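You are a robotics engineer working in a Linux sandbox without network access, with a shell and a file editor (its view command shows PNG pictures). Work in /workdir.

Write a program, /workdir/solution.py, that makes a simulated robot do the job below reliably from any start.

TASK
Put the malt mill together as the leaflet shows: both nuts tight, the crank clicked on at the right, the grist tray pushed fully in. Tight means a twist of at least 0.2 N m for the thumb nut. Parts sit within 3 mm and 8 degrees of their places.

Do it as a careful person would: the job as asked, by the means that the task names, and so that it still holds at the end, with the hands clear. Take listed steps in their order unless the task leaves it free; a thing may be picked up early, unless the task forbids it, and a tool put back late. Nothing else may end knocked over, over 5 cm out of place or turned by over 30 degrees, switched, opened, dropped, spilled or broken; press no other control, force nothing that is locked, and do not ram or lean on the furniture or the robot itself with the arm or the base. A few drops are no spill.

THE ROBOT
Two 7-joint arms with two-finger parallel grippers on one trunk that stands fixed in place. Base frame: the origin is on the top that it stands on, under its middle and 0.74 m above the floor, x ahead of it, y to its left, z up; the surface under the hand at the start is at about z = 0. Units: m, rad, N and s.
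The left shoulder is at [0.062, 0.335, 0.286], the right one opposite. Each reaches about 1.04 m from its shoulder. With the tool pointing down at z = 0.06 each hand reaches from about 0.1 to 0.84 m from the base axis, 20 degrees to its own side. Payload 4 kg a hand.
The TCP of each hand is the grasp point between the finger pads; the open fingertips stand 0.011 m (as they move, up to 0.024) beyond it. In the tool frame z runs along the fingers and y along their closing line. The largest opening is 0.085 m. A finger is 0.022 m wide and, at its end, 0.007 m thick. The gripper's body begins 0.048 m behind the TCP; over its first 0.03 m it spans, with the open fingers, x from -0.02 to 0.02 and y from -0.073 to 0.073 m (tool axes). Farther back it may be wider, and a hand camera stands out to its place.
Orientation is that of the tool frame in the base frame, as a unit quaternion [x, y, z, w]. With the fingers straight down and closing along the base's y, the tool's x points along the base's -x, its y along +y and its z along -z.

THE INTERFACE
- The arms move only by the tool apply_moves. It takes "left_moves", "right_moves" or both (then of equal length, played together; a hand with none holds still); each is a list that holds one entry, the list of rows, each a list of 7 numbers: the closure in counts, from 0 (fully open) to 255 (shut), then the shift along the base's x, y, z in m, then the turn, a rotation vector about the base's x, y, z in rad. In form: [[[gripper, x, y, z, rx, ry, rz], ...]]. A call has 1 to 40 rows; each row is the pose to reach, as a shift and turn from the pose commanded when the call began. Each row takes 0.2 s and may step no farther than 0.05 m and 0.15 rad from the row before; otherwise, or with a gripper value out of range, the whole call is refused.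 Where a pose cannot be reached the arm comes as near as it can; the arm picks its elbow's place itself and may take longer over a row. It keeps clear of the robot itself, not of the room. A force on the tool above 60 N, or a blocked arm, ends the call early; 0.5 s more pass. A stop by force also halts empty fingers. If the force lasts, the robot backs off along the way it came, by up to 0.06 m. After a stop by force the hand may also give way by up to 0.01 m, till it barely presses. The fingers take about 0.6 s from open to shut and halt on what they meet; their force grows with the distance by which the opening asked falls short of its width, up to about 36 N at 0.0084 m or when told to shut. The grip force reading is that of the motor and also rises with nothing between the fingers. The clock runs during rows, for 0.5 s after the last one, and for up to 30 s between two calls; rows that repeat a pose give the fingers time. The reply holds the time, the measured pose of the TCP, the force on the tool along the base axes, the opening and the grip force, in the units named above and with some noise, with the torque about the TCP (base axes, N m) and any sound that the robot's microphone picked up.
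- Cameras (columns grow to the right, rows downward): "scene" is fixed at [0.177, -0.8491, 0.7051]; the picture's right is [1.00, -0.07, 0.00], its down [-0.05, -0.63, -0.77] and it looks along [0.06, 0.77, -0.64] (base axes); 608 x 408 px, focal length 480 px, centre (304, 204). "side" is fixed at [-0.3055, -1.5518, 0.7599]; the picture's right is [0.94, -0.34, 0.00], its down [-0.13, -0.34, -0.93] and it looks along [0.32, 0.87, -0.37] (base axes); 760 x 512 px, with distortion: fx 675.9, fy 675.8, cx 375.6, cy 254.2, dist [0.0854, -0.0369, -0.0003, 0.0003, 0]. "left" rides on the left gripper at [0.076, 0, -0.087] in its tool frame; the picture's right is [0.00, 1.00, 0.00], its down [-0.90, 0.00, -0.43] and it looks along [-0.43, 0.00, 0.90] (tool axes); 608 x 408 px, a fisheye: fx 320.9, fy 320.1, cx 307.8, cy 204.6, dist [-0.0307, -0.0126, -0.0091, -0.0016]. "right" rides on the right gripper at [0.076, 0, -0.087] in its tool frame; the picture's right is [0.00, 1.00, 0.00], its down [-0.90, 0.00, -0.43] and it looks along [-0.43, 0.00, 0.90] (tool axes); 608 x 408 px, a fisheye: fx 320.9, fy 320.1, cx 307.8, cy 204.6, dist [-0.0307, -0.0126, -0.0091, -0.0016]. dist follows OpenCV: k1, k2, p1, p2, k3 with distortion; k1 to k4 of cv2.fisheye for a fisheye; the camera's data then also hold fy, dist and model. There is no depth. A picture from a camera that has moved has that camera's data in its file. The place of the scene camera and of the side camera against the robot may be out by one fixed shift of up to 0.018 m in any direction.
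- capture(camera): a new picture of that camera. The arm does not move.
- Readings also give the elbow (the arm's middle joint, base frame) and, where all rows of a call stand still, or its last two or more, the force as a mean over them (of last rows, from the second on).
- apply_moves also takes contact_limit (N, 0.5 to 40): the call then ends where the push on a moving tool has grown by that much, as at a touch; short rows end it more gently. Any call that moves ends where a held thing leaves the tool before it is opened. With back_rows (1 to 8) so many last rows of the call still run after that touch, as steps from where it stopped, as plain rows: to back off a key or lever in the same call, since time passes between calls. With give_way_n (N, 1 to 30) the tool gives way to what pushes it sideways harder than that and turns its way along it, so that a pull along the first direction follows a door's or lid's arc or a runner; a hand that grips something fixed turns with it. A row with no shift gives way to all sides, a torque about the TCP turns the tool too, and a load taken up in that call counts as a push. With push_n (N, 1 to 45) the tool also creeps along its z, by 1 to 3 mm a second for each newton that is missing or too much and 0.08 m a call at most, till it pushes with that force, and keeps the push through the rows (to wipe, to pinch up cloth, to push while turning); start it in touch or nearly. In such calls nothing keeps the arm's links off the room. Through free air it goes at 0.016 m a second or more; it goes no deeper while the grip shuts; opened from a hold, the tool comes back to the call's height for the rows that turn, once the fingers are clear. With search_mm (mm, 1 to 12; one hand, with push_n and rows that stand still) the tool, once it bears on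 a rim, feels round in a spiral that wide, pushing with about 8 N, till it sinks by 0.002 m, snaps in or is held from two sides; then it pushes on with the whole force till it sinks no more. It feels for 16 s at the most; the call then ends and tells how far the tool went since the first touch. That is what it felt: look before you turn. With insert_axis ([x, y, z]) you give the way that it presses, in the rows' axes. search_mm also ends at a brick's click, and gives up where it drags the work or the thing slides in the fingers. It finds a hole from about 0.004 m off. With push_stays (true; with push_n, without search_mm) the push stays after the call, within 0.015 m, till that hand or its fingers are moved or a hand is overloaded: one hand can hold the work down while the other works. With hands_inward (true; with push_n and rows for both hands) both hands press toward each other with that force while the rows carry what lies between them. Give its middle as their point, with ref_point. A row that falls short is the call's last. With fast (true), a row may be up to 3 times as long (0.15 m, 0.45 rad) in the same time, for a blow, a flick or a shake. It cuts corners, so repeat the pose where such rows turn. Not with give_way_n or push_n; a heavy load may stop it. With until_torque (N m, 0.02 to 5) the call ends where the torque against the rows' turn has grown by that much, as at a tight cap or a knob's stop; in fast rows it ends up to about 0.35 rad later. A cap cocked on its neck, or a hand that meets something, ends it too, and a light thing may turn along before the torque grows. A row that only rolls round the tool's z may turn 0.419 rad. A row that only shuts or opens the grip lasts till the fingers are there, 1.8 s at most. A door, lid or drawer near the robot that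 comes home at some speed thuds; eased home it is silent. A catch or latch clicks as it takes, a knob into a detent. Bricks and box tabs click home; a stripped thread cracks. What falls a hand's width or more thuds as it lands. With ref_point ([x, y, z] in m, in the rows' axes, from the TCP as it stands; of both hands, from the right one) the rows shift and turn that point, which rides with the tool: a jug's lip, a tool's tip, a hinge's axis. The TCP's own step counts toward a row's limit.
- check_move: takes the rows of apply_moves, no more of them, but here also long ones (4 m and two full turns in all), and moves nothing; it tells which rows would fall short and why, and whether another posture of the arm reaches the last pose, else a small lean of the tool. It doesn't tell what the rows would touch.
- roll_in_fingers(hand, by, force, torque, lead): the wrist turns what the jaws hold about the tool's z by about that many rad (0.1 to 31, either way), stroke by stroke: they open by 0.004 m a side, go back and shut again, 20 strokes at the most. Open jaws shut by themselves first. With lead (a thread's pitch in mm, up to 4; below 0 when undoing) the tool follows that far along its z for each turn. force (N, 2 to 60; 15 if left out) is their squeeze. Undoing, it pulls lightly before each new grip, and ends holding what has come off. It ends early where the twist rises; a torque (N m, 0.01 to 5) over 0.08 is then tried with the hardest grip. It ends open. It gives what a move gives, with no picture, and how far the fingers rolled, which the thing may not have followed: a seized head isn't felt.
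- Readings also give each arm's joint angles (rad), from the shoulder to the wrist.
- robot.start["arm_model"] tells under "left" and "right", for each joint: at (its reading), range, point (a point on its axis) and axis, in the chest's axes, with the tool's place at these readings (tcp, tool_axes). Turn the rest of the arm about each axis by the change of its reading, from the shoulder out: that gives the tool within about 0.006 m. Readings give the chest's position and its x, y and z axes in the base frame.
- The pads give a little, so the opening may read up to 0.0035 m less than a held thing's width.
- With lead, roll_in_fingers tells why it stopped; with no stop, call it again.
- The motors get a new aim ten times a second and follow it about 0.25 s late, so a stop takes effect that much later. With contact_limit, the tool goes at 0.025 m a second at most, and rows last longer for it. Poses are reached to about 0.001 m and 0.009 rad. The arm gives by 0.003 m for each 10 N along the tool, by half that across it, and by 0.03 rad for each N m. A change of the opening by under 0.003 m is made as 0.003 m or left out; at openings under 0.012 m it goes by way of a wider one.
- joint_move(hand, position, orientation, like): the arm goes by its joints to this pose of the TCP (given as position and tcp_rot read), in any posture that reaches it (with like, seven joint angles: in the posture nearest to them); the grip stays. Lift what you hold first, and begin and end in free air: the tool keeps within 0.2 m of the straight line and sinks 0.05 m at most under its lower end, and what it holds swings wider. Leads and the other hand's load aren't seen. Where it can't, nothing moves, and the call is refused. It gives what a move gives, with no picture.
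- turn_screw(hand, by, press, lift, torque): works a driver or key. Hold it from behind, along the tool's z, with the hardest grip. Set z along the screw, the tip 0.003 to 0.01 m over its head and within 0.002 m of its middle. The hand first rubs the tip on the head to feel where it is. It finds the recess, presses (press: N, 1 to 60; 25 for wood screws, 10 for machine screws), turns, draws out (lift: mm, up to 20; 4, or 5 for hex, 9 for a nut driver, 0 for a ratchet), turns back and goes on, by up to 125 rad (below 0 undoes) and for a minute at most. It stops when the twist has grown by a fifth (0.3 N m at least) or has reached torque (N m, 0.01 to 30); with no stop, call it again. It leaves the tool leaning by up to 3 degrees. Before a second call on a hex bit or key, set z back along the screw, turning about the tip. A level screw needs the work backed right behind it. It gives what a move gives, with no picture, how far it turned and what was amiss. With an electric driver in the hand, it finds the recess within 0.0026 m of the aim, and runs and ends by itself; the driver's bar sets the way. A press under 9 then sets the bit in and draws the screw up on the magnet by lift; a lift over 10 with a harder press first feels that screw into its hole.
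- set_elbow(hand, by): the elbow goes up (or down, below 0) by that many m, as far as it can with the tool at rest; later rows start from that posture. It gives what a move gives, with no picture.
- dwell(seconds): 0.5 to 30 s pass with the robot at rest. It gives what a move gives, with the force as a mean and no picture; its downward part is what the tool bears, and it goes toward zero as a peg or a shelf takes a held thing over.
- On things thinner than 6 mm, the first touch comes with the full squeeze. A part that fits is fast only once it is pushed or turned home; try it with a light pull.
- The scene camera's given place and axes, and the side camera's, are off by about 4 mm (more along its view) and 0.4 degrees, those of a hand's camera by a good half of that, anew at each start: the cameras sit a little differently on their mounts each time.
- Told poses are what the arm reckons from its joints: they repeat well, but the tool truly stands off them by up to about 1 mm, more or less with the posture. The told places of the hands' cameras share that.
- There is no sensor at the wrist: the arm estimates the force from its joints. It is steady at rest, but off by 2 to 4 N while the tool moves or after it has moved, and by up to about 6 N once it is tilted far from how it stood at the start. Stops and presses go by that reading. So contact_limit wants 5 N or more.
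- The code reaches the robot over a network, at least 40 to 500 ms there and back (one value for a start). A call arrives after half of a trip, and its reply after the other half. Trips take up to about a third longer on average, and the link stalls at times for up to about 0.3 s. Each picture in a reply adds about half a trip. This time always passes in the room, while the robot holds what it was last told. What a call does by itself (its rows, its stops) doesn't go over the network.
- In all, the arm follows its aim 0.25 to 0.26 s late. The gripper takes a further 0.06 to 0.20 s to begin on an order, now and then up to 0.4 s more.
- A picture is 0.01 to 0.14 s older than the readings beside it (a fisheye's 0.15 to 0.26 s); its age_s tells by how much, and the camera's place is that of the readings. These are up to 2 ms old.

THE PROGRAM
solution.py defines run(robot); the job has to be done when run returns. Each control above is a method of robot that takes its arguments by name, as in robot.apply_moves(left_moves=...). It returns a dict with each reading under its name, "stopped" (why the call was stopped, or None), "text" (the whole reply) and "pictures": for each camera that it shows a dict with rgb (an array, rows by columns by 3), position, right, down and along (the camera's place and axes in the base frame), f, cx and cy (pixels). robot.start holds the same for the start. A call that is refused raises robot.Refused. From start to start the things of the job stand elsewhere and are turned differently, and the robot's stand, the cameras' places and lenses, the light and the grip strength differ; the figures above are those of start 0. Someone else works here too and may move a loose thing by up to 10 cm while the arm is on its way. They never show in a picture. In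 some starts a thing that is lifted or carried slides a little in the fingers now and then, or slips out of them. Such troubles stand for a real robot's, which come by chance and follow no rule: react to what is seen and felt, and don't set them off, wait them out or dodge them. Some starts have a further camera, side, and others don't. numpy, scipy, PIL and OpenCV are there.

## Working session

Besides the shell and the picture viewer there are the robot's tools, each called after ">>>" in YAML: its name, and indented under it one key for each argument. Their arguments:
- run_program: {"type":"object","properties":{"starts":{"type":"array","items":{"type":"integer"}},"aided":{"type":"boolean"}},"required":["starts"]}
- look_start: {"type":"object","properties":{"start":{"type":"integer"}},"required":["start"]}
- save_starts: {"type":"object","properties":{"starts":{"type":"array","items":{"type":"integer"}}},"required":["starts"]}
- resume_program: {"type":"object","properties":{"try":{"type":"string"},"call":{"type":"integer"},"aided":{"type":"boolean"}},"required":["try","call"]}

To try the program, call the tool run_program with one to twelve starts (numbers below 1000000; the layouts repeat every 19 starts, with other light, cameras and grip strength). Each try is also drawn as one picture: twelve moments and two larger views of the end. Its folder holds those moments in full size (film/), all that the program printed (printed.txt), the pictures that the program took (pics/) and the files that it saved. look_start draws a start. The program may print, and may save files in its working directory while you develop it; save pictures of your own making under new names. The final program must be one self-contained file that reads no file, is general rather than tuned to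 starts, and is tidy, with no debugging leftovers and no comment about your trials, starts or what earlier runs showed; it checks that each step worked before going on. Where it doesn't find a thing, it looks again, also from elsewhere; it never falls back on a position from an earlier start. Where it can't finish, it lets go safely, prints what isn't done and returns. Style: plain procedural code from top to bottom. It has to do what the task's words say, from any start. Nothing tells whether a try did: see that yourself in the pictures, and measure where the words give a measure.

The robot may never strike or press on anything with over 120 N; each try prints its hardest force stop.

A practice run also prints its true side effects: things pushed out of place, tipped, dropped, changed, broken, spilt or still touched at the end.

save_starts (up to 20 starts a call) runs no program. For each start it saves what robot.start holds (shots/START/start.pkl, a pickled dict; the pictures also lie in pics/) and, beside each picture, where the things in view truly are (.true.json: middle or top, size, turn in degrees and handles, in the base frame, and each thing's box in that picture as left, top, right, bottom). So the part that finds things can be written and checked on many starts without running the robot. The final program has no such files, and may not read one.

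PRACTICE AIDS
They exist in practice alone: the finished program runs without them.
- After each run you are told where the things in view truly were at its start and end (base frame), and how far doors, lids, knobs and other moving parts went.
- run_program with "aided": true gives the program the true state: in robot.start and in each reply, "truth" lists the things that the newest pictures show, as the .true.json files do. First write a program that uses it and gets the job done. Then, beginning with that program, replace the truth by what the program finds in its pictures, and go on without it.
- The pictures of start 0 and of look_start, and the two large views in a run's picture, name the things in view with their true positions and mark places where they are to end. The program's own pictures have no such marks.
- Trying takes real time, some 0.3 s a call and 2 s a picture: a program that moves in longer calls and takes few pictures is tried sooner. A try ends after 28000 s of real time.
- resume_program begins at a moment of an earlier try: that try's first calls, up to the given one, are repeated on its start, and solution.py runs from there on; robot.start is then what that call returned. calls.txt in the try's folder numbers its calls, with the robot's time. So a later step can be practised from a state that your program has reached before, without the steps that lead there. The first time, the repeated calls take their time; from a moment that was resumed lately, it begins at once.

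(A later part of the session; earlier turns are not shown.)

```bash
cd /workdir; cat src/a_geo.py src/b_mot.py
```

```text
"""Put the malt mill together in the order of its leaflet.

The hand cameras find each part by fitting its shape to the edges in their pictures. For every part a hand and a grasp
are chosen that reach it and its seat without touching anything else. Each part is looked at before it is taken, in the
fingers, and on its seat. Shapes are written in mm; everything else is in m, rad and N.
"""
from functools import lru_cache
from heapq import heappop, heappush
from itertools import islice, product

import cv2
import numpy as np
from scipy.spatial import ConvexHull
from scipy.spatial.transform import Rotation

MM = 0.001
PI = np.pi
CELL = 0.0025
LAYER = 0.005
OPEN = 0.0853
SIDE = {"left": 1, "right": -1}
DOWN = np.diag([-1.0, 1.0, -1.0, 1.0])

state = {}      # the robot, its latest readings and what its fingers were told
things = {}     # name -> pose in the base frame; a name begins with the kind of its shape


class Stuck(Exception):
    """A step cannot be done as things stand."""


# ---------------------------------------------------------------- poses

def pose(at=(0, 0, 0), turn=(0, 0, 0)):
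    T = np.eye(4)
    T[:3, :3] = Rotation.from_rotvec(turn).as_matrix()
    T[:3, 3] = at
    return T


def flat(x, y, z=0.0, yaw=0.0):
    return pose((x, y, z), (0, 0, yaw))


def aim(at, yaw=0.0, pitch=0.0, roll=0.0):
    """A tool pose. With no angles it points down and has its camera toward the robot; pitch points it ahead."""
    return flat(*at, yaw) @ pose(turn=(0, -pitch, 0)) @ pose(turn=(roll, 0, 0)) @ DOWN


def raised(T, by):
    return flat(0, 0, by) @ T


def inv(T):
    back = np.eye(4)
    back[:3, :3] = T[:3, :3].T
    back[:3, 3] = -T[:3, :3].T @ T[:3, 3]
    return back


def apply(T, points):
    return np.asarray(points) @ T[:3, :3].T + T[:3, 3]


def turn_of(T):
    return Rotation.from_matrix(T[:3, :3]).as_rotvec()


def distance(A, B):
    return np.linalg.norm(A[:3, 3] - B[:3, 3])


def wrap(angle):
    return (angle + PI) % (2 * PI) - PI


# ---------------------------------------------------------------- shapes, as sets of convex solids

def box(x0, x1, y0, y1, z0, z1):
    return np.array(list(product((x0, x1), (y0, y1), (z0, z1)))) * MM


def circle(axis, u, v, w, radius, sides=12):
    a = np.arange(sides) * 2 * PI / sides
    points = np.stack([u + radius * np.cos(a), v + radius * np.sin(a), np.full(sides, w)], 1) * MM
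    return points if axis == "z" else points[:, [0, 2, 1]]


def rod(axis, u, v, *profile, sides=24):
    """A turned solid along y or z; the profile lists (place on the axis, radius)."""
    return np.vstack([circle(axis, u, v, w, radius, sides) for w, radius in profile])


def walls(low, high, thick):
    """Four walls from one rectangle (half x, half y, z) to another."""
    return [np.array([(s * (x - d), k * y, z) if along_y else (k * x, s * (y - d), z)
                      for (x, y, z), d, k in product((low, high), (0, thick), (1, -1))]) * MM
            for s, along_y in product((1, -1), (True, False))]


def with_mirror(solids):
    return solids + [solid * [1, -1, 1] for solid in solids]


def fingertip(width):
    """How far the fingertips stand beyond the TCP at this opening."""
    return np.sqrt(0.057 ** 2 - (width / 2 - 0.006) ** 2) - 0.0327


def fingers(width, x):
    """The fingers, their links and the palm in the tool frame; links and palm reach x mm from the closing plane."""
    h, t = width / MM / 2, fingertip(width) / MM
    finger = np.vstack([box(-8, 8, h, h + 7, t - 37, t), box(-11, 11, h, h + 7, t - 37, t - 3),
                        box(-11, 11, h, h + 13, t - 37, t - 7)])
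    links = np.vstack([box(-x, x, h, h + 14, t - 45, t - 35), box(-x, x, h, h + 33, t - 50, t - 45),
                       box(-x, x, 10, 66 + h / 4, -90, -70)])
    return with_mirror([finger, links]) + [box(-x, x, -43, 43, -100, -44)]


WRIST = [rod("z", 0, 0, (-96, 47), (-360, 51), sides=12), box(-60, 0, -22, 22, -120, -78),
         box(40, 104, -29, 29, -125, -78), box(0, 88, -49, 49, -170, -131)]

# kind -> (solids, rims of holes). The frame's origin lies on the table under the middle of the roller.
SHAPES = {
    "frame": ([box(-48, 57.5, -65.5, 65.5, 0, 4), box(46, 52, -31, 31, 4, 59)] + with_mirror([
        box(-38, 52, 31, 48.8, 4, 68), box(-38, 17.6, 31, 48.8, 68, 85.5), box(-38, -6.4, 31, 48.8, 85.5, 98),
        box(6.4, 17.6, 31, 48.8, 85.5, 98), box(17.6, 24.4, 36, 48.8, 68, 98), box(24.4, 52, 31, 48.8, 68, 98),
        rod("z", -21, 40, (98, 2.9), (126.3, 2.9), (127.5, 1.9), sides=16),
        rod("z", 21, 40, (98, 3), (118.2, 3), (122.2, 1.6), sides=16)]),
        with_mirror([circle("z", x, 58, 4.5, 3) for x in (-38, 48)])),
    "roller": ([rod("y", 0, 0, (-30, 15), (-28, 17), (28, 17), (30, 15)), rod("y", 0, 0, (-55.6, 6), (51, 6)),
                rod("y", 0, 0, (-73.4, 3.4), (-71.4, 4.9), (-55.6, 4.9))], []),
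    "plate": ([box(-2.7, 2.7, -35.6, 35.6, 0, 29.5), box(-2.7, 2.7, -20, 20, 29.5, 55.6)], []),
    "cap": ([box(-30.9, 30.9, -8.9, 8.9, 0, 11.9)], [circle("z", x, 0, z, 3.4) for x in (-21, 21) for z in (0, 11.9)]),
    "nut": ([rod("z", 0, 0, (4, 12.5), (14, 12.5)), rod("z", 0, 0, (0, 7.7), (4, 7.7))],
            [circle("z", 0, 0, z, 3.3) for z in (0, 14)]),
    "hopper": (walls((45, 61.9, 62), (45, 61.9, 83.9), 2) + walls((15, 30, 4.6), (45, 61.9, 62), 2)
               + with_mirror([box(-18, 18, 28, 48.5, 0, 4.6), box(-30, 30, 53, 60, 62, 64)])
               + [box(13, 18, -28, 28, 0, 4.6), box(-18, -13, -28, 28, 0, 4.6)],
               with_mirror([circle("z", 0, 40, 4.6, 3.3)])),
    "guard": ([box(35, 41, -58, 58, 0, 3), box(-41, -35, -58, 58, 0, 3), box(-35, 35, -12.3, 12.3, 0, 3),
               rod("z", 0, 0, (3, 7.9), (26.7, 7.9), (27.7, 6.9))]
              + with_mirror([box(-35, 35, y0, y1, 0, 3) for y0, y1 in ((21.7, 27.4), (36.8, 42.5), (52, 58))]), []),
    "crank": ([rod("y", 0, 0, (0, 10.9), (-21.8, 10.9)), box(0, 67.5, -13.5, -20.5, -8.5, 8.5),
               rod("y", 60, 0, (-20.5, 8.2), (-25.5, 10.7), (-57.5, 10.7), (-62.5, 7.7))], [circle("y", 0, 0, 0, 5)]),
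    "tray": (walls((45, 29.2, 0), (45, 29.2, 40), 2.5) + [box(-45, 45, -29.2, 29.2, 0, 2.5),
                                                         box(-69.5, -45, -3.9, 3.9, 11, 34.5)], []),
    "cradle": ([box(-26, 26, -40, 40, 0, 4), box(-15, -12, -27, 27, 4, 10), box(12, 15, -27, 27, 4, 10)], []),
    "rack": ([box(-14, 14, -43.5, 43.5, 0, 15)], [box(-3.5, 3.5, -36.5, 36.5, 15, 15)[[0, 2, 6, 4]]]),
    "leaflet": ([np.vstack([box(0, 193, -210, 210, 0, 0), box(162, 168, -210, 210, 257, 257)])], []),
    "wall": ([box(340, 500, -900, 900, 0, 600), box(270, 500, -900, 900, 290, 345)], []),
    "pipework": ([box(-160, 115, -800, -448, 0, 30), box(90, 340, -1000, -560, 0, 260)], []),
    "trunk": (with_mirror([rod("z", 62, 335, (0, 52), (240, 52), sides=12),
                           rod("z", 62, 335, (240, 75), (450, 75), sides=12)])
              + [rod("z", 0, 0, (0, 50), (150, 50), sides=12)], []),
}


def kind_of(name):
    return name.split()[0]


def build(solids, rims=(), step=0.003):
    """Points along the outer edges of a shape, each with its direction and its two faces, and the solids' planes."""
    hulls = [ConvexHull(solid) for solid in solids]
    planes = [np.unique(hull.equations.round(7), axis=0) for hull in hulls]
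    edges = [(a, b, np.zeros(3), np.zeros(3)) for rim in rims for a, b in zip(rim, np.roll(rim, 1, 0))]
    for hull in hulls:
        normals = hull.equations[:, :3]
        edges += [(*hull.points[np.delete(hull.simplices[i], k)], normals[i], normals[j])
                  for (i, k), j in np.ndenumerate(hull.neighbors) if i < j and normals[i] @ normals[j] < 0.9999]
    samples = []
    for a, b, one, other in edges:
        length = np.linalg.norm(b - a)
        count = max(1, round(length / step))
        samples += [(a + (b - a) * (i + 0.5) / count, (b - a) / length, one, other) for i in range(count)]
    points, along, one, other = np.array(samples).transpose(1, 0, 2)
    sharp = (one * other).sum(1) < 0.9
    u = np.cross(along, [0.31, 0.53, 0.79])
    u /= np.linalg.norm(u, axis=1, keepdims=True)
    a = np.arange(24)[:, None] * PI / 12
    around = points[:, None] + 0.2 * MM * (np.cos(a) * u[:, None] + np.sin(a) * np.cross(along, u)[:, None])
    buried = np.any([(around @ p[:, :3].T + p[:, 3] < 1e-6).all(2) for p in planes], 0).sum(1)
    keep = (buried < 22) & ((abs(buried - 12) > 1) | ~sharp | ~one.any(1))
    corners = np.vstack([*solids, *(solid.mean(0) for solid in solids)])
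    return {"points": points[keep], "along": along[keep], "one": one[keep], "other": other[keep], "sharp": sharp[keep],
            "planes": planes, "skin": np.vstack([corners, points[keep]]), "low": corners.min(0), "high": corners.max(0),
            "radius": np.linalg.norm(corners, axis=1).max()}


@lru_cache(None)
def shape(kind):
    return build(*SHAPES[kind], step={"wall": 0.012, "pipework": 0.02, "trunk": 0.02, "leaflet": 0.008}.get(kind, 0.003))


@lru_cache(None)
def hand_shape(width_mm):
    return build(fingers(width_mm * MM, 23) + WRIST, step=0.008)


@lru_cache(None)
def finger_shape(width_mm):
    return build(fingers(width_mm * MM, 12), step=0.05)


def bounds(name, T):
    """The lowest and the highest x, y and z of a thing at this pose."""
    points = apply(T, shape(kind_of(name))["skin"])
    return np.array([points.min(0), points.max(0)])


def gaps(points, body, T, far):
    """About how far each point is from a shape at this pose, up to far; below 0 where it lies in it."""
    points, apart = apply(inv(T), points), np.full(len(points), float(far))
    near = ((points > body["low"] - far) & (points < body["high"] + far)).all(1)
    if near.any():
        apart[near] = np.min([(points[near] @ p[:, :3].T + p[:, 3]).max(1) for p in body["planes"]], 0).clip(None, far)
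    return apart


def gap(one, A, other, B, far):
    """About how far two shapes at these poses are apart, up to far; below 0 where they overlap."""
    if distance(A, B) > one["radius"] + other["radius"] + far:
        return far
    return min(gaps(apply(A, one["skin"]), other, B, far).min(), gaps(apply(B, other["skin"]), one, A, far).min())


def clearance(body, T, but=(), far=0.03):
    """The gap from a shape at this pose to the nearest thing, up to far."""
    return min(gap(body, T, shape(kind_of(name)), at, far) for name, at in things.items() if name not in but)


# ---------------------------------------------------------------- moving


def call(control, **arguments):
    reply = getattr(state["robot"], control)(**arguments)
    state["readings"].update(reply)
    return reply


def reading(hand, name):
    return state["readings"][f"{hand}_{name}"]


def tool(hand):
    return pose(reading(hand, "position"), Rotation.from_quat(reading(hand, "tcp_rot")).as_rotvec())


def shoulder(hand):
    return np.array([0.062, 0.335 * SIDE[hand], 0.286])


def wrist(hand, T):
    """The wrist's centre as seen from the shoulder."""
    return T[:3, 3] - 0.31 * T[:3, 2] - shoulder(hand)


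def heading(T):
    """The tool's turn about the vertical, apart from its lean."""
    return np.arctan2(-T[1, 0] - T[0, 1], T[1, 1] - T[0, 0])


def twist_of(hand, T, near=0.0):
    """The last joint's twist for a tool pose: of those that are whole turns apart, the one nearest to near."""
    x, y, _ = wrist(hand, T)
    return near + wrap(PI - SIDE[hand] * (heading(T) - np.arctan2(y, x)) - near)


def polar(hand, T, near=0.0):
    """A tool pose as the wrist's bearing, radius and height, the last joint's twist, and the tool's lean."""
    x, y, z = wrist(hand, T)
    lean = turn_of(T @ DOWN @ flat(0, 0, 0, -heading(T)))
    return np.array([np.arctan2(y, x), np.hypot(x, y), z, twist_of(hand, T, near), *lean[:2]])


def from_polar(hand, bearing, radius, z, twist, lean_x, lean_y):
    T = pose(turn=(lean_x, lean_y, 0)) @ aim((0, 0, 0), bearing + SIDE[hand] * (PI - twist))
    T[:3, 3] = shoulder(hand) + [radius * np.cos(bearing), radius * np.sin(bearing), z] + 0.31 * T[:3, 2]
    return T


def in_reach(hand, T):
    return 0.25 < np.linalg.norm(wrist(hand, T)) < 0.722


def strain(hand, T):
    """0 for an easy pose, more toward the ends of the arm's reach and of its twist, infinite beyond them."""
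    twist, stretch = abs(twist_of(hand, T)), np.linalg.norm(wrist(hand, T))
    if not in_reach(hand, T) or twist > 2.95:
        return np.inf
    return max(0, twist - 2.5) + 8 * max(0, 0.31 - stretch, stretch - 0.66)


def fractions(steps):
    """Shares of a way that takes so many full steps, beginning and ending gently."""
    if steps <= 1:
        return np.ones(1)
    speeds = np.r_[0.35, 0.7, np.ones(max(0, int(np.ceil(steps - 2.1)))), 0.7, 0.35]
    return np.cumsum(speeds) / speeds.sum()


def line(A, B, step=0.035):
    shift, turn = B[:3, 3] - A[:3, 3], turn_of(B @ inv(A))
    shares = fractions(max(np.linalg.norm(shift) / step, np.linalg.norm(turn) / 0.13))
    return [pose(A[:3, 3] + shift * f, turn_of(pose(turn=turn * f) @ A)) for f in shares]


def arc(hand, A, B, twist):
    """A swing about the shoulder, which keeps the last joint inside its range."""
    a, b = polar(hand, A, twist), polar(hand, B)
    coarse = [from_polar(hand, *(a + (b - a) * f)) for f in np.linspace(0, 1, 11)]
    steps = 10 * max(max(distance(P, Q) / 0.033, np.linalg.norm(turn_of(Q @ inv(P))) / 0.135)
                     for P, Q in zip(coarse, coarse[1:]))
    return [from_polar(hand, *(a + (b - a) * f)) for f in fractions(steps)]


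def rows_for(hand, poses):
    A = tool(hand)
    return [[state["closure"][hand], *(T[:3, 3] - A[:3, 3]).tolist(), *turn_of(T @ inv(A)).tolist()] for T in poses]


def play(hand, poses, **options):
    """Lead the tool through the poses; returns why it was stopped, or None."""
    while poses:
        rows = rows_for(hand, poses[:40])
        count = next((i for i, row in enumerate(rows) if np.linalg.norm(row[4:]) > 2.9), len(rows))
        stopped = call("apply_moves", **{f"{hand}_moves": [rows[:count]]}, **options)["stopped"]
        poses = poses[count:]
        if stopped or (poses and distance(tool(hand), poses[0]) > 0.049):
            return stopped or "the arm fell short"
    return None


def move(hand, T, step=0.035, **options):
    return play(hand, line(tool(hand), T, step) + [T], **options)


def settle(hand, T):
    """Go to a pose nearby, and make up for what the arm falls short."""
    for _ in range(3):
        move(hand, T, 0.02)
        if distance(tool(hand), T) < 0.4 * MM and np.linalg.norm(turn_of(T @ inv(tool(hand)))) < 0.006:
            return


def closure_for(width):
    return float(np.clip(255 * (1 - width / OPEN), 0, 255))


def set_fingers(hand, width):
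    if closure_for(width) != state["closure"][hand]:
        state["closure"][hand] = closure_for(width)
        play(hand, [tool(hand)])


def room(hand, T, load):
    """How far the hand at this pose, and its load (name, tool pose in its frame) if it has one, are from all things."""
    if not in_reach(hand, T):
        return -1.0
    but = load[:1] if load else ()
    own = clearance(hand_shape(round(reading(hand, "width") / 0.01) * 10), T, but)
    return min(own, clearance(shape(kind_of(load[0])), T @ inv(load[1]), but)) if load else own


def route(hand, A, B, load=None, twist=0.0):
    """Poses that swing from A to B and rise over whatever stands in the way, a load staying low; or None."""
    def bottom(T):
        return bounds(load[0], T @ inv(load[1]))[0, 2] if load else T[2, 3] - 0.02

    @lru_cache(None)
    def stop(i, level):
        T = raised(across[i], level * 0.02 - bottom(across[i]))
        free = room(hand, T, load) if level >= lowest and T[2, 3] < 0.47 else -1
        if free < (0.004 if 0 < i < last else -0.002) and not (i == 0 and begin < level < begin + 6):
            return T, np.inf
        return T, 1 + 0.15 * level * bool(load) + 600 * max(0, 0.022 - free)

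    across = [A] + arc(hand, A, raised(B, bottom(A) - bottom(B)), twist)
    last, lowest = len(across) - 1, 2 if load else 5
    begin, end = (max(lowest, round(bottom(T) / 0.02)) for T in (A, B))
    ways, reached = [(0, 0, begin, [])], set()
    while ways:
        cost, i, level, before = heappop(ways)
        if (i, level) == (last, end):
            return line(A, stop(0, begin)[0]) + [stop(*at)[0] for at in before] + line(stop(last, end)[0], B)
        if (i, level) not in reached:
            reached.add((i, level))
            for ahead, up in ((1, 0), (1, 1), (1, -1), (0, 1), (0, -1)):
                at = i + ahead, level + up
                if at[0] <= last and stop(*at)[1] < np.inf:
                    heappush(ways, (cost + stop(*at)[1] - ahead + 0.1 * abs(up), *at, before + [at]))
    return None


def feasible(hand, poses):
    """Whether the arm, as it stands now, can follow these poses."""
    rows = np.array(rows_for(hand, poses[::-max(3, int(np.ceil(len(poses) / 39)))][::-1]))
    for before, row in zip(rows, rows[1:]):
        angle = np.linalg.norm(row[4:]) + 1e-9
        row[4:] = min((row[4:] * (1 + k * 2 * PI / angle) for k in (-1, 0, 1)),
                      key=lambda turn: np.linalg.norm(turn - before[4:]))
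    try:
        return "every row is in reach" in state["robot"].check_move(**{f"{hand}_moves": [rows.tolist()]})["text"]
    except state["robot"].Refused:
        return False


def twist_now(hand):
    """The last joint's twist, with that of the forearm counted in."""
    joints = reading(hand, "joint angles")
    return joints[6] + wrap(2 * joints[4]) / 2 * abs(np.cos(joints[5]))


def check_hold(hand):
    """Make sure that the fingers still hold their load, and note where it is."""
    load = state["load"]
    things[load["name"]] = tool(hand) @ inv(load["tool"])
    if reading(hand, "width") < load["width"] / 2:
        state["load"] = None
        raise Stuck("it slipped out of the fingers")


def travel(hand, T):
    """Go to a pose over everything that stands in the way."""
    load = state["load"] and (state["load"]["name"], state["load"]["tool"])
    poses = route(hand, tool(hand), T, load, twist_now(hand))
    if poses is None:
        raise Stuck(f"the {hand} hand has no clear way")
    stopped = play(hand, poses + [T])
    if load:
        check_hold(hand)
    if stopped:
        raise Stuck(f"the {hand} hand was stopped on its way ({stopped})")


def by_joints(hand, T):
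    """Go to a pose high above the table by the joints, into the posture with the elbow up."""
    bearing, _, _, twist = polar(hand, T)[:4]
    call("joint_move", hand=hand, position=T[:3, 3].tolist(),
         orientation=Rotation.from_matrix(T[:3, :3]).as_quat().tolist(),
         like=[-SIDE[hand] * bearing, 0.1, 0.0, 1.55, 0.0, 1.5, twist])


def park(hand):
    """Take the hand out to its own side."""
    T = from_polar(hand, 0.95 * SIDE[hand], 0.33, 0.40, 0.5, 0, 0)
    if distance(tool(hand), T) > 0.01:
        travel(hand, T)
        by_joints(hand, T)


def use(hand):
    """Make room for this hand to work."""
    if state["busy"] != hand:
        park("left" if hand == "right" else "right")
        state["busy"] = hand
```

```bash
cd /workdir; cat src/c_vis.py src/d_plan.py
```

```text
# ---------------------------------------------------------------- seeing

def look(hand):
    """A new picture of a hand's camera, with the hand as it stands."""
    view = dict(state["robot"].capture(camera=hand)["pictures"][hand])
    axes = Rotation.from_matrix(np.stack([view["right"], view["down"], view["along"]], 1))
    view.update(hand=hand, told=pose(view["position"], axes.as_rotvec()), tool=tool(hand),
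                width=round(reading(hand, "width") / MM))
    view["image"] = cv2.GaussianBlur(view["rgb"].astype(np.float32), (0, 0), 0.6)
    view["fresh"] = np.ones(view["rgb"].shape[:2], np.float32)
    return view


def camera(view):
    return view["told"] @ state["mount"][view["hand"]]


def project(view, points):
    """Pixels of points in the frame of a fisheye camera."""
    radius = np.hypot(points[..., 0], points[..., 1]) + 1e-12
    angle = np.minimum(np.arctan2(radius, points[..., 2]), 1.3)
    scale = angle * np.polyval([*view["dist"][3::-1], 1.0], angle ** 2) / radius
    return np.stack([view["cx"] + view["f"] * scale * points[..., 0],
                     view["cy"] + view["fy"] * scale * points[..., 1]], -1)


def pixels_of(view, points):
    return project(view, apply(inv(camera(view)), points))


def sample(image, pixels, how=cv2.INTER_LINEAR):
    return cv2.remap(image, pixels.astype(np.float32), None, how, borderMode=cv2.BORDER_REPLICATE)


def in_picture(view, pixels):
    height, width = view["rgb"].shape[:2]
    return (((pixels > 4) & (pixels < [width - 5, height - 5])).all(-1)
            & (np.hypot(pixels[..., 0] - view["cx"], pixels[..., 1] - view["cy"]) < 312))


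def hidden(points, eye, planes):
    """Which points have one of these solids between them and the eye."""
    behind = np.zeros(len(points), bool)
    for p in planes:
        height, slope = points @ p[:, :3].T + p[:, 3] + 0.15 * MM, (eye - points) @ p[:, :3].T
        crossing = -height / np.where(abs(slope) < 1e-12, 1e-12, slope)
        behind |= np.where(slope < 0, crossing, 0).max(1).clip(0) < np.where(slope >= 0, crossing, 1).min(1).clip(None, 1)
    return behind


def outline(body, eye):
    """The edge points that a shape shows to an eye at this place in its frame."""
    sight = eye - body["points"]
    grazing = ((sight * body["one"]).sum(1) > 0) != ((sight * body["other"]).sum(1) > 0)
    index = np.flatnonzero(body["sharp"] | grazing)
    return index[~hidden(body["points"][index], eye, body["planes"])]


def in_sight(view, name, points):
    """Which of these points the view shows, with neither the fingers nor a thing other than the named one before them."""
    eye = camera(view)
    seen = in_picture(view, pixels_of(view, points))
    rays = points - eye[:3, 3]
    rays /= np.linalg.norm(rays, axis=1, keepdims=True)
    others = [(shape(kind_of(other)), T) for other, T in things.items() if other not in (name, "wall")]
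    for body, T in others + [(finger_shape(view["width"]), view["tool"])]:
        middle = apply(T, (body["low"] + body["high"]) / 2) - eye[:3, 3]
        near = seen & (middle @ middle - (rays @ middle) ** 2 < ((body["high"] - body["low"]) ** 2).sum() / 4)
        if near.any():
            seen[near] = ~hidden(apply(inv(T), points[near]), (inv(T) @ eye)[:3, 3], body["planes"])
    return seen


def visible(view, name, T):
    """The edge points of a thing at this pose that the view should show."""
    body = shape(kind_of(name))
    index = outline(body, (inv(T) @ camera(view))[:3, 3])
    return index[in_sight(view, name, apply(T, body["points"][index]))]


def nearest_edges(view, points, along, reach, slack):
    """For points on lines in the camera's frame: the picture's edge within reach pixels, its normal and its weight.

    With slack, all points together are first slid by up to that many pixels to where they meet the most edges."""
    pixels = project(view, points)
    tangent = project(view, points + 1e-4 * along) - pixels
    tangent /= np.linalg.norm(tangent, axis=1, keepdims=True) + 1e-12
    normal = tangent[:, ::-1] * [1, -1]
    offsets = np.arange(-reach - slack - 1, reach + slack + 1.01, 0.5)
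    across = pixels[:, None] + offsets[:, None] * normal[:, None]
    profile = sum(sample(view["image"], across + aside * tangent[:, None], cv2.INTER_CUBIC) for aside in (-2, 0, 2)) / 3
    slope = np.linalg.norm(profile[:, 2:] - profile[:, :-2], axis=2)
    before, here, after, offsets = slope[:, :-2], slope[:, 1:-1], slope[:, 2:], offsets[2:-2]
    weight = ((here >= before) & (here > after) & (here > 2.5)) * here / (here + 10) * sample(view["fresh"], across[:, 2:-2])
    each, middle = np.arange(len(points)), np.zeros(len(points))
    if slack:
        slides = np.array([d for d in product(range(-slack, slack + 1), repeat=2) if np.hypot(*d) <= slack])
        smeared = cv2.GaussianBlur(weight ** 2, (13, 1), 2.0)
        met = smeared[each, (2 * (slides @ normal.T - offsets[0])).round().astype(int)].sum(1)
        middle = normal @ slides[(met * (1 - 0.2 * (slides ** 2).sum(1) / slack ** 2)).argmax()]
    off = offsets - middle[:, None]
    weight *= abs(off) <= reach
    best = (weight * np.exp(-0.5 * (off / (0.6 * reach)) ** 2)).argmax(1)
    before, here, after, weight = (a[each, best] for a in (before, here, after, weight))
    shift = offsets[best] + 0.25 * (before - after) / np.minimum(before - 2 * here + after, -1e-6)
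    return pixels + np.where(weight > 0, shift, 0)[:, None] * normal, normal, weight


def adjust(name, views, placed, spread, slack):
    """Tune unknowns, each about spread from 0, till the thing's edges lie on those of the views.

    placed(x, i) gives its pose for view i. Returns x and how well the edges are backed by the pictures (0 to 1)."""
    body, spread = shape(kind_of(name)), np.array(spread)
    x = np.zeros(len(spread))
    for count, reach in enumerate((6, 5, 4, 3, 2)):
        if count in (0, 2):
            seen = [visible(view, name, placed(x, i)) for i, view in enumerate(views)]
        if sum(map(len, seen)) < 12:
            return x, 0.0
        misses, slopes, weights = [], [], []
        for i, (view, index) in enumerate(zip(views, seen)):
            if len(index):
                to_camera = [inv(camera(view)) @ placed(x + dx, i) for dx in np.eye(len(x) + 1, len(x), -1) * 1e-5]
                points = np.array([apply(T, body["points"][index]) for T in to_camera])
                found, normal, weight = nearest_edges(view, points[0], body["along"][index] @ to_camera[0][:3, :3].T,
                                                      reach, 0 if count else slack)
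                miss = ((project(view, points) - found) * normal).sum(-1)
                misses.append(miss[0])
                slopes.append((miss[1:] - miss[0]).T / 1e-5)
                weights.append(weight)
        miss, slope, weight = map(np.concatenate, (misses, slopes, weights))
        trust = weight
        for _ in range(6):
            step = -np.linalg.solve(slope.T @ (slope * trust[:, None]) + np.diag(spread ** -2),
                                    slope.T @ (trust * miss) + x / spread ** 2)
            trust = weight / (1 + ((miss + slope @ step) / (0.25 * reach)) ** 2)
        x = x + step
    return x, float(np.mean(weight * np.exp(-0.5 * ((miss + slope @ step) / 0.7) ** 2)))


def fit(name, views, T, spread, slack=0, axes=None):
    """The pose near T that fits the views best, and its backing.

    spread tells how far it may shift (m) along and turn (rad) about the given axes, else the base's through T."""
    axes = pose(T[:3, 3]) if axes is None else axes
    free = np.flatnonzero(spread)

    def placed(x, _=0):
        change = np.zeros(6)
        change[free] = x
        return axes @ pose(change[:3], change[3:]) @ inv(axes) @ T

    x, backing = adjust(name, views, placed, np.array(spread)[free], slack)
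    return placed(x), backing


def calibrate(hand, views):
    """Work out from views of the frame how the camera sits on this hand, and where the frame is."""
    def mill(x):
        return things["frame"] @ flat(*x[6:10])

    def placed(x, i):
        told = views[i]["told"]
        eye = pose(x[10 + 3 * i:13 + 3 * i]) @ told @ state["mount"][hand] @ pose(x[:3], x[3:6])
        return camera(views[i]) @ inv(eye) @ mill(x)

    spread = [3 * MM] * 3 + [0.005] * 3 + [5 * MM, 5 * MM, 0.1 * MM, 0.02] + [0.05 * MM] * 3 * len(views)
    x, backing = adjust("frame", views, placed, spread, 28)
    state["mount"][hand] = state["mount"][hand] @ pose(x[:3], x[3:6])
    things["frame"] = mill(x)
    return backing


def note_changes(view, before):
    """Mark as fresh only those pixels of a view that differ from an earlier one from the same place."""
    table = apply(flat(*camera(view)[:2, 3]), list(product((-0.2, 0, 0.2), (-0.2, 0, 0.2), [0])))
    warp = cv2.findHomography(pixels_of(before, table), pixels_of(view, table))[0]
    now, then = (np.log(cv2.GaussianBlur(v["image"], (0, 0), 1.0) + 25) for v in (view, before))
    then = cv2.warpPerspective(then, warp, now.shape[1::-1], borderMode=cv2.BORDER_REPLICATE)
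    then += np.median(now - then, (0, 1))
    change = np.maximum(now - cv2.dilate(then, None), cv2.erode(then, None) - now).max(2)
    view["fresh"] = cv2.dilate(np.clip((change - 0.04) / 0.08, 0, 1), None, iterations=2)


def note_known(view):
    """Mark as fresh only those pixels of a view that do not lie on the edge of a known thing."""
    for name, T in things.items():
        body, index = shape(kind_of(name)), visible(view, name, T)
        ends = body["points"][index, None] + np.array([[-2 * MM], [2 * MM]]) * body["along"][index, None]
        cv2.polylines(view["fresh"], pixels_of(view, apply(T, ends)).round().astype(np.int32), False, 0, 3)


def edge_map(name, views, xs, ys, z):
    """The fresh edges that the views agree on in the plane at this height, as six terms to be weighed by terms_for."""
    grid = np.stack([*np.meshgrid(xs, ys, indexing="ij"), np.full((len(xs), len(ys)), z)], -1)
    total, count = 0, 0.4
    for view in views:
        sight, pixels = camera(view)[:3, 3] - grid, pixels_of(view, grid)
        slant = (sight[..., :1] - 1j * sight[..., 1:2]) / np.maximum(sight[..., 2:], 0.05)
        blur = np.clip(0.4 * CELL * view["f"] / max(sight[0, 0, 2], 0.1), 0.5, 3)
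        image = np.log(sample(cv2.GaussianBlur(view["image"], (0, 0), blur), pixels) + 25)
        seen = in_sight(view, name, grid[::2, ::2].reshape(-1, 3)).reshape(grid[::2, ::2].shape[:2])
        seen = cv2.erode(np.kron(seen, np.ones((2, 2), np.float32)), None)[:len(xs), :len(ys), None]
        edges = ((cv2.Sobel(image, -1, 1, 0) - 1j * cv2.Sobel(image, -1, 0, 1)) ** 2).mean(2, keepdims=True)
        edges *= seen * sample(view["fresh"], pixels)[..., None] / (abs(edges) + 0.02)
        total, count = total + edges * np.dstack([np.ones_like(slant), slant, slant ** 2]), count + seen
    return cv2.GaussianBlur((total / count).astype(np.complex64).view(np.float32), (0, 0), 0.6)


def terms_for(direction):
    """The weights that turn an edge map into the strength of the edges along this direction."""
    level, up = (direction[0] + 1j * direction[1]) / np.linalg.norm(direction), direction[2] / np.linalg.norm(direction)
    return np.complex64([level ** 2, -2 * up * level, up ** 2]).view(np.float32)


def candidates(name, lying, views, area, yaws, count, lift=0.0):
    """Scored poses in the area (x from, to, y from, to) at which the thing matches the views' edges best.

    Each pose in lying is turned by the yaws and raised by up to lift, and gives that count of them."""
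    @lru_cache(None)
    def strength(*direction):
        return (100 * space @ terms_for(direction)).clip(-100, 100).astype(np.int16).ravel()

    body, marks, lengths, found = shape(kind_of(name)), [], [], []
    for rest in lying:
        index = outline(body, apply(inv(rest), (0, 0, 2.0)))
        level = 1 - (body["along"][index] @ rest[2, :3]) ** 2
        index = index[np.argsort(-level * np.random.default_rng(0).uniform(0.3, 1, len(index)))[:100]]
        marks.append((apply(rest, body["points"][index]) / [CELL, CELL, LAYER], body["along"][index] @ rest[:3, :3].T))
        lengths.append(level.sum())
    every, lifts = np.vstack([points for points, _ in marks]), round(lift / LAYER) + 1
    rim = int(np.hypot(every[:, 0], every[:, 1]).max()) + 2
    xs, ys = (np.arange(low - rim * CELL, high + rim * CELL, CELL) for low, high in (area[:2], area[2:]))
    layers = {int(layer) + up for layer in set(every[:, 2].round()) for up in range(lifts)}
    space = np.zeros((max(layers) + 2, len(xs), len(ys), 6), np.float32)
    for layer in layers:
        space[layer] = edge_map(name, views, xs, ys, layer * LAYER)
    for rest, (points, along), length in zip(lying, marks, lengths):
        scores = np.zeros((len(yaws), lifts * len(xs) * len(ys)), np.int16)
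        for score, yaw in zip(scores, yaws):
            turn = flat(0, 0, 0, yaw)
            starts = (apply(turn, points).round().astype(int) + [rim, rim, 0]) @ [len(ys), 1, len(xs) * len(ys)]
            directions = (3 * apply(turn, along)).round()
            for start, direction in zip(starts, directions * np.sign(directions @ [1, 10, 100])[:, None]):
                score += strength(*direction)[start:start + len(score)]
        scores = scores.reshape(-1, lifts, len(xs), len(ys))[..., :-2 * rim, :-2 * rim]
        best = scores.max(0)
        for _ in range(count):
            up, i, j = np.unravel_index(best.argmax(), best.shape)
            T = flat(xs[i + rim], ys[j + rim], up * LAYER, yaws[scores[:, up, i, j].argmax()]) @ rest
            found.append((best[up, i, j] / 100 / (along[:, :2] ** 2).sum() * np.sqrt(length / max(lengths)), T))
            best[:, max(0, i - 5):i + 6, max(0, j - 5):j + 6] = -100
    return found


# ---------------------------------------------------------------- choosing a hand and a grasp

X, Y, Z = np.eye(3)

# kind -> where the fingers may close on it: point, direction, width, room to spare as they come, how far their tips
# reach beyond the point (all in mm), and how much less that hold is liked
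PINCHES = {
    "roller": [((0, y, 0), (np.cos(a), 0, np.sin(a)), 34, 20, 9, abs(a) + abs(y) / 40) for y in (0, 20, -20) for a in (0, 0.4, -0.4)]
              + [((0, y, 0), X, 12, 20, 6, 2) for y in (42, -43)],
    "plate": [((0, 0, 50), Y, 40, 18, 8, 0), ((0, 0, 45), Y, 40, 18, 8, 0.1), ((0, 0, 18), Y, 71.2, 13, 8, 0.3)]
             + [((0, y, z), X, 5.4, 20, 6, 0.8) for y, z in ((0, 48), (28, 20), (-28, 20))],
    "cap": [((0, 0, 9), X, 62, 14, 6.8, 0)] + [((x, 0, 9), Y, 18, 18, 6.8, 1 + abs(x) / 50) for x in (0, 20, -20)]
           + [((x, 0, 6), Z, 12, 18, 5, 1.5) for x in (0, 20, -20)],
    "nut": [((0, 0, 9), (np.cos(a), np.sin(a), 0), 25, 18, 6.5, 0) for a in np.arange(6) * PI / 6],
    "hopper": [((x, 0, 76), X, 2, 20, 10, 0) for x in (44, -44)]
              + [((x, y, 77), Y, 2, 20, 9, 0.3 + abs(x) / 100) for x in (0, 22, -22) for y in (61, -61)]
              + [((x, y, 2.3), Z, 4.6, 12, 6, 1.2) for x in (10, -10) for y in (42, -42)]
              + [((0, y, 2.3), X, 36, 18, 5, 1) for y in (40, -40)],
    "guard": [((0, 0, 20), (np.cos(a), np.sin(a), 0), 16, 22, 9, 0) for a in np.arange(6) * PI / 6]
             + [((x, y, 1.5), Z, 3, 16, 5, 1.5) for x, y in ((37, 0), (-37, 0), (0, 55), (0, -55))],
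    "crank": [((60, -42, 0), (np.cos(a), 0, np.sin(a)), 21.4, 18, 5.5, abs(a)) for a in (0, 0.2, -0.2)]
             + [((36, -17, 0), Y, 7, 18, 5, 1.5), ((0, -11, 0), Y, 21.8, 18, 5, 2)],
    "tray": [((-58, 0, 25), Y, 8, 20, 11, 0), ((0, 0, 30), Y, 58.4, 18, 12, 0.3), ((44, 0, 32), X, 2.5, 20, 10, 0.5),
             ((-36, 0, 20), Z, 40, 18, 8, 1.5)],
}

# kind -> the turns after which it lies still on the table, besides upright
FALLEN = {"plate": [Y * PI / 2, X * PI / 2, X * PI], "cap": [X * PI / 2], "nut": [Y * PI / 2, X * PI],
          "hopper": [Y * 1.16, X * 1.36, X * PI], "guard": [Y * 2.53, X * 2.69], "crank": [X * PI],
          "tray": [X * PI / 2, -X * PI / 2, X * PI]}


def on_table(name, turn):
    """A part after this turn, set on the table with its middle over the origin."""
    low, high = bounds(name, pose(turn=turn))
    return pose((*-(low + high)[:2] / 2, -low[2]), turn)


def rests(name):
    """The poses in which a part lies on the table, the upright one first."""
    return [on_table(name, turn) for turn in [0 * Z] + FALLEN.get(kind_of(name), [])]


def righted(name, T):
    """Of the poses that look the same as this one, the most upright."""
    same = {"roller": [pose(turn=Y * a) for a in np.arange(48) * PI / 24], "cap": [pose((0, 0, 11.9 * MM), PI * X)]}
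    return max([T] + [T @ turn for turn in same.get(kind_of(name), [])], key=lambda at: at[2, 2])


@lru_cache(None)
def grasps(kind):
    """The ways to hold a part, in its own frame: each pinch from all round, also less deep and with less gape."""
    ways = []
    for (at, across, width, spare, beyond, cost), sign in product(PINCHES[kind], (1, -1)):
        y = sign * np.array(across, float)
        x = np.cross(Z, y) if abs(y[2]) < 0.9 else X
        T = pose(np.array(at) * MM)
        T[:3, :3] = np.stack([x, y, np.cross(x, y)], 1) / [np.linalg.norm(x), 1, np.linalg.norm(x)]
        ways += [{"tool": T @ pose(turn=Y * angle) @ flat(0, 0, (beyond - less) * MM - fingertip(width * MM)),
                  "width": width * MM, "open": round(width + gape), "cost": cost + less / 10 + (gape < spare)}
                 for angle, less, gape in product(np.arange(32) * PI / 16, (0, 4), (spare, 7))]
    return ways


def off_table(way, T):
    """The grasp of a part at this pose, raised till the fingertips clear the table; None if that would spoil it."""
    tips = apply(T @ way["tool"], hand_shape(round(way["width"] / MM))["skin"])
    by = max(0.0, 1.5 * MM - tips[:, 2].min())
    return {**way, "tool": inv(T) @ raised(T @ way["tool"], by), "cost": way["cost"] + 20 * by} if by < 0.012 else None


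def backed(T, by):
    return T @ flat(0, 0, -by)


def hand_fits(poses, width_mm, name):
    """Whether the hand, opened that wide, is clear of the table and of all things but the named one at these poses."""
    body = hand_shape(width_mm)
    return all(apply(T, body["skin"])[:, 2].min() > 0.8 * MM and clearance(body, T, [name], 0.01) > 0.8 * MM for T in poses)


def plans(name, T, goals):
    """Hands, grasps and goals (of these pairs of pose and cost) for a part at T that leave room, the easiest first."""
    def upright(way, at):
        return -(at[2, :3] @ way["tool"][:3, 2]) > 0.5

    @lru_cache(None)
    def comes_in(i):
        poses, width = [backed(T @ ways[i]["tool"], by) for by in (0, 0.02, 0.05, 0.09)], ways[i]["open"]
        return (all(gap(hand_shape(width), at, shape(kind_of(name)), T, 0.01) > 0.8 * MM for at in poses)
                and hand_fits(poses, width, name))

    ways, options = list(filter(None, (off_table(way, T) for way in grasps(kind_of(name)) if upright(way, T)))), []
    for (i, way), hand in product(enumerate(ways), SIDE):
        take = T @ way["tool"]
        cost = way["cost"] + strain(hand, take) + strain(hand, backed(take, 0.09)) + 0.05 * (hand != state["busy"])
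        for goal, extra in goals:
            if cost < np.inf and upright(way, goal):
                put = goal @ way["tool"]
                lean = np.arccos(min(1, -max(take[2, 2], put[2, 2])))
                options.append((cost + extra + lean + strain(hand, put), i, hand, goal))
    options.sort(key=lambda option: option[0])
    for _, i, hand, goal in islice((option for option in options if option[0] < np.inf and comes_in(option[1])), 3000):
        put = goal @ ways[i]["tool"]
        if hand_fits([backed(put, by) for by in (0, 0.02, 0.06)], round(ways[i]["width"] / MM) + 4, name):
            yield hand, ways[i], goal


def choose(name, goals, off, onward=None):
    """The easiest hand, grasp and goal for taking a part to a goal by way of this shift off it, or None.

    With onward goals, only a goal will do from which the part could be taken on to one of those."""
    refused, leads_on = [], {}
    for hand, way, goal in plans(name, things[name], goals):
        take, put = things[name] @ way["tool"], goal @ way["tool"]
        ends = np.array([take, put])[:, :3, :3]
        if len(refused) > 60:
            break
        if any(hand == other and abs(ends - those)[both].max() < 0.15 for other, those, both in refused):
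            continue
        if id(goal) not in leads_on:
            leads_on[id(goal)] = onward is None or any(plans(name, goal, onward))
        if not leads_on[id(goal)]:
            continue
        use(hand)
        hover, above = backed(take, 0.09), flat(*off) @ put
        there = arc(hand, tool(hand), hover, twist_now(hand)) + line(hover, take)
        if not (feasible(hand, there) and route(hand, tool(hand), hover, twist=twist_now(hand))):
            refused.append((hand, ends, [0]))
        elif not (feasible(hand, there + arc(hand, take, above, twist_of(hand, take)) + line(above, put))
                  and route(hand, raised(take, 0.03), above, (name, way["tool"]), twist_of(hand, take))):
            refused.append((hand, ends, [0, 1]))
        else:
            return hand, way, goal
    return None


def free_spots(name):
    """Poses on the free table, each with its cost, where a part may be put or left to tip upright for a better grasp."""
    places = [flat(x, y) for x, y in product(np.arange(0.16, 0.5, 0.03), np.arange(-0.36, 0.37, 0.03))]
    costs = [abs(T[1, 3]) + abs(T[0, 3] - 0.28) - 10 * clearance(shape("nut"), T, [name], 0.11)
             + (distance(T, things[name]) < 0.05) for T in places]
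    best = []
    for i in np.argsort(costs):
        if len(best) < 4 and all(distance(places[i], places[j]) > 0.1 for j in best):
            best.append(i)
    lying = [(rest, 2 * np.linalg.norm(turn_of(rest))) for rest in rests(name)] + [(on_table(name, 0.7 * Y), 4)]
    spots = [(places[i] @ flat(0, 0, 0, yaw) @ rest, costs[i] + abs(yaw) / 10 + cost)
             for i, yaw, (rest, cost) in product(best, np.arange(-4, 4) * PI / 4, lying)]
    return [(T, cost) for T, cost in spots if clearance(shape(kind_of(name)), T, [name]) > 0.01]
```

```bash
cd /workdir; cat src/e_find.py
```

```text
# ---------------------------------------------------------------- finding things

LYING = [4 * MM, 4 * MM, 0, 0, 0, 0.08]
ASKEW = [4 * MM, 4 * MM, 4 * MM, 0.08, 0.08, 0.08]
YELLOW = {"cap": True, "nut": True, "rack": True, "plate": False, "roller": False}
STANDS = {"roller": "cradle", "plate": "rack"}
SURE = {"roller": 0.28, "crank": 0.38, "guard": 0.36, "hopper": 0.42, "tray": 0.45, "nut": 0.48}
TILTS = [tilt * np.array([np.cos(a), np.sin(a), 0]) for tilt in np.linspace(0, PI, 13)
         for a in np.linspace(0, 2 * PI, max(1, 4 * round(5 * np.sin(tilt))), endpoint=False)]


def square(point, half):
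    return point[0] - half, point[0] + half, point[1] - half, point[1] + half


def is_yellow(name, views, T):
    """Whether the top of a thing at this pose has the colour of brass, copper or wood."""
    points = apply(T, shape(kind_of(name))["points"])
    top = points[points[:, 2] > points[:, 2].max() - 3 * MM]
    top = 0.7 * top + 0.3 * top.mean(0)
    colours = []
    for view in views:
        pixels = pixels_of(view, top[in_sight(view, name, top)]).round().astype(int)
        colours += [view["rgb"][v, u] / 1.0 for u, v in pixels]
    return np.mean([red > 1.25 * blue + 10 for red, _, blue in colours] or 0) > 0.4


def plausible(name, views, T):
    """Whether a part at this pose would keep out of the table and of the other things, and has its colour."""
    kind, points = kind_of(name), apply(T, shape(kind_of(name))["points"])
    sunk = min(gaps(points, shape(kind_of(other)), at, 0).min() for other, at in things.items()
               if other not in (name, STANDS.get(kind), "trunk", "leaflet"))
    return min(sunk, points[:, 2].min()) > -3.5 * MM and (kind not in YELLOW or YELLOW[kind] == is_yellow(name, views, T))


def lies_still(name, T):
    """Whether a part at this pose has its middle over the places where it touches the table or other things."""
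    body, near = shape(kind_of(name)), 3.5 * MM
    points = apply(T, body["skin"])
    touches = [points[points[:, 2] < near]]
    for other, at in things.items():
        corners = apply(at, shape(kind_of(other))["skin"])
        touches += [points[gaps(points, shape(kind_of(other)), at, near) < near], corners[gaps(corners, body, T, near) < near]]
    touches = np.float32(np.vstack(touches)[:, :2] / MM)
    return len(touches) > 0 and cv2.pointPolygonTest(cv2.convexHull(touches), points.mean(0)[:2] / MM, True) > -6


def best_first(found):
    return sorted(found, key=lambda hit: -hit[0])


def distinct(name, found, apart):
    """Of scored poses, the best first, those that differ from every better one by at least that much."""
    kept = []
    for score, T in best_first(found):
        marks = np.vstack([bounds(name, T), apply(T, shape(kind_of(name))["points"].mean(0))])
        if all(np.abs(marks - other).max() > apart for other in kept):
            kept.append(marks)
            yield score, T


def search(name, views, area, lying, count=8):
    """The places in an area where the views may show a part that lies in one of these ways, as (merit, pose)."""
    found = []
    for score, T in candidates(name, lying, views, area, np.arange(0, 2 * PI, 0.1), count):
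        T, backing = fit(name, views, T, LYING)
        found.append((score * backing, T))
    return best_first(found)


def overview(hand, shift=0.0):
    """Tool poses high over a hand's half of the table."""
    return [aim((x - shift, (y - shift) * SIDE[hand], 0.36), SIDE[hand] * PI / 2)
            for x, y in ((0.34, 0.34), (0.42, 0.15), (0.25, -0.03))]


def look_from(hand, choices):
    """One picture for each list of tool poses, from the first of them that the hand can get to."""
    use(hand)
    set_fingers(hand, OPEN)
    views = []
    for poses in choices:
        for T in poses:
            way = strain(hand, T) < 0.5 and room(hand, T, None) > 0.02 and route(hand, tool(hand), T, twist=twist_now(hand))
            if way and feasible(hand, way):
                play(hand, way + [T])
                views.append(look(hand))
                break
    return views


def look_round(point, away):
    """Pictures of a point from three sides and about that far away."""
    def facing(yaw, height, share):
        at = point + share * ([0.3, 0, point[2]] - point) + height * Z
        lean = np.cross(-Z, (point - at) / np.linalg.norm(point - at))
        return pose(at, lean) @ aim((0, 0, 0), yaw)

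    hand = min(SIDE, key=lambda hand: abs(np.hypot(*(point - shoulder(hand))[:2]) - 0.42) - 0.06 * (hand == state["busy"]))
    return look_from(hand, [[facing(SIDE[hand] * (yaw + aside), away + more, share) for share, more, aside
                             in product((0, 0.25, 0.5), (0, 0.06, 0.14), (0, 0.6, -0.6))] for yaw in (0.5, 2.3, 4.1)])


def find_frame(views):
    """Note where the frame stands, and with it the fixed things around; returns whether the views show it."""
    fits = [fit("frame", views, T, LYING)
            for _, T in candidates("frame", [np.eye(4)], views, (0.2, 0.5, -0.25, 0.25), (-0.1, 0, 0.1), 3)]
    T = max(fits, key=lambda found: found[1])[0]
    if sum(fit("frame", [view], T, LYING, 4)[1] > 0.35 for view in views) >= 2:
        things.update(frame=T, wall=T, pipework=T)
    return "frame" in things


def find_leaflet(views):
    """Note where the leaflet stands behind the frame."""
    def best(found, slack):
        fits = [(score, *fit("leaflet", views, T, [0.02, 0.02, 0, 0, 0, 0.05], slack)) for score, T in found]
        return best_first([(score * backing, T) for score, T, backing in fits])[0][1]

    x, y = things["frame"][:2, 3]
    area = x + 0.07, x + 0.18, y - 0.15, y + 0.15
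    T = best(candidates("leaflet", [np.eye(4)], views, area, np.linspace(-0.2, 0.2, 21), 12), 14)
    things["leaflet"] = best([(1, T @ flat(dx, 0)) for dx in np.arange(-0.016, 0.041, 0.008)], 0)


def find_parts(views):
    """Note where the parts lie as they were laid out, the roller on its cradle and the plate in its rack."""
    y = things["frame"][1, 3]
    for name in ("hopper", "tray", "guard", "roller", "crank", "rack", "cap 1", "cap 2", "nut 1", "nut 2", "plate"):
        area = square(things["rack"][:, 3], 0.01) if name == "plate" and "rack" in things else (0.04, 0.64, y - 0.42, y + 0.45)
        rest = raised(rests(name)[0], {"roller": 5.5 * MM, "plate": 4 * MM}.get(name, 0))
        for merit, T in search(name, views, area, [rest]):
            if merit > (0.07 if name == "plate" else 0.12) and name not in things and plausible(name, views, T):
                things[name] = T
        if name == "roller" and name in things:
            things["cradle"] = raised(things[name], -rest[2, 3])


def survey():
    """Find the mill and its parts, and learn how each hand's camera sits."""
    for hand in SIDE:
        bearing, radius, _, twist = polar(hand, tool(hand), twist_now(hand))[:4]
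        move(hand, from_polar(hand, bearing, min(radius, 0.36), 0.42, twist, 0, 0))
    for shift in (0.0, 0.04, -0.04):
        high = {}
        for hand in SIDE:
            use(hand)
            by_joints(hand, raised(overview(hand, shift)[0], 0.02))
            high[hand] = look_from(hand, [[T] for T in overview(hand, shift)])
        views = high["left"] + high["right"]
        if find_frame(views):
            break
    else:
        raise Stuck("the mill's frame was not found")
    find_leaflet(views)
    for hand in ("right", "left"):
        close = look_from(hand, [[things["frame"] @ flat(0, 0, 0, SIDE[hand] * yaw) @ aim((0.014, 0, z)) for z in (0.175, 0.2)]
                                 for yaw in (0, 2.1, 4.2)])
        calibrate(hand, high[hand][1:] + close)
    find_leaflet(views)
    find_parts(views)
    state.update({"overview": views, "laid out": dict(things)})


def freshness(name, views, T):
    """The share of the edges of a thing at this pose that fall on fresh pixels."""
    points = shape(kind_of(name))["points"]
    pixels = [pixels_of(view, apply(T, points[visible(view, name, T)])).round().astype(int) for view in views]
    return np.mean([view["fresh"][v, u] for view, those in zip(views, pixels) for u, v in those] or 0)


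def look_again(first):
    """The first overview taken anew, fresh only where it has changed and about these points.

    Parts that were knocked about are noted anew."""
    views = []
    for before in sorted(state["overview"], key=lambda view: view["hand"] != state["busy"]):
        for view in look_from(before["hand"], [[before["tool"]]]):
            note_changes(view, before)
            cv2.fillConvexPoly(view["fresh"], cv2.convexHull(pixels_of(view, first).round().astype(np.int32)), 1)
            views.append(view)
    moved = [name for name, T in things.items() if kind_of(name) in PINCHES and T[2, 3] < 0.06
             and freshness(name, views, T) > 0.6]
    for name, was in [(name, things.pop(name)) for name in moved]:
        for merit, T in search(name, views, square(was[:, 3], 0.2), [flat(*-was[:2, 3]) @ was] + rests(name), 3):
            if merit > 0.1 and name not in things and plausible(name, views, T):
                things[name] = T
    return views


def closely(name, far, middle, half, lift):
    """The merit and the pose of a part within half of this place and up to lift above the table, however it leans.

    Close views show its edges; the far ones bear out that it did not lie there at first."""
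    views, area = look_round(middle, 0.13), square(middle, half)
    if not views:
        return 0, None
    for view in views:
        note_known(view)
    lying = [T for _, T in search(name, views, area, rests(name), 2)]
    leaning = candidates(name, [on_table(name, turn) for turn in TILTS], views, area, np.arange(0, 2 * PI, 0.14), 1, lift)
    fits = [(1.0, *fit(name, views, T, LYING)) for T in lying]
    for T in lying[:3] + [T for _, T in islice(distinct(name, leaning, 4 * MM), 24)]:
        T, backing = fit(name, views, fit(name, views, T, ASKEW, 4)[0], ASKEW)
        fits.append((0.85 + 0.05 * T[2, 2], righted(name, T), backing))
    return best_first([(liking * backing * freshness(name, far, T) * (1 if lies_still(name, T) else 0.7), T)
                       for liking, T, backing in fits if plausible(name, views, T)] + [(0, None)])[0]


def suspects(name, views):
    """The likeliest few places of a part on the table, and the mill: each as its middle, half its width and its height."""
    found = distinct(name, search(name, views, (0.0, 0.7, -0.6, 0.6), rests(name), 4), 0.04)
    places = [(merit, bounds(name, T).mean(0), 0.03, 0.025) for merit, T in islice(found, 3) if merit > 0.005]
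    return [place[1:] for place in best_first(places + [(0.06, apply(things["frame"], (0, 0, 0.09)), 0.07, 0.2)])]


def find_again(name):
    """Look over the table for a part that is not where it was, and make sure of it from close by."""
    things.pop(name, None)
    sure, best = SURE.get(kind_of(name), 0.55), (0, None)
    first = (bounds(name, state["laid out"].get(name, things["trunk"])) + [[-5 * MM], [5 * MM]]) / MM
    first = box(*first.T.ravel())
    for shift in (0, 0.04, -0.04):
        views = [view for hand in SIDE for view in look_from(hand, [[T] for T in overview(hand, shift)])] if shift else look_again(first)
        for place in suspects(name, views):
            if best[0] < 0.8 * sure:
                best = best_first([best, closely(name, views, *place)])[0]
        if best[0] > 0.5 * sure:
            things[name] = best[1]
            return
    raise Stuck("it was not found")
```

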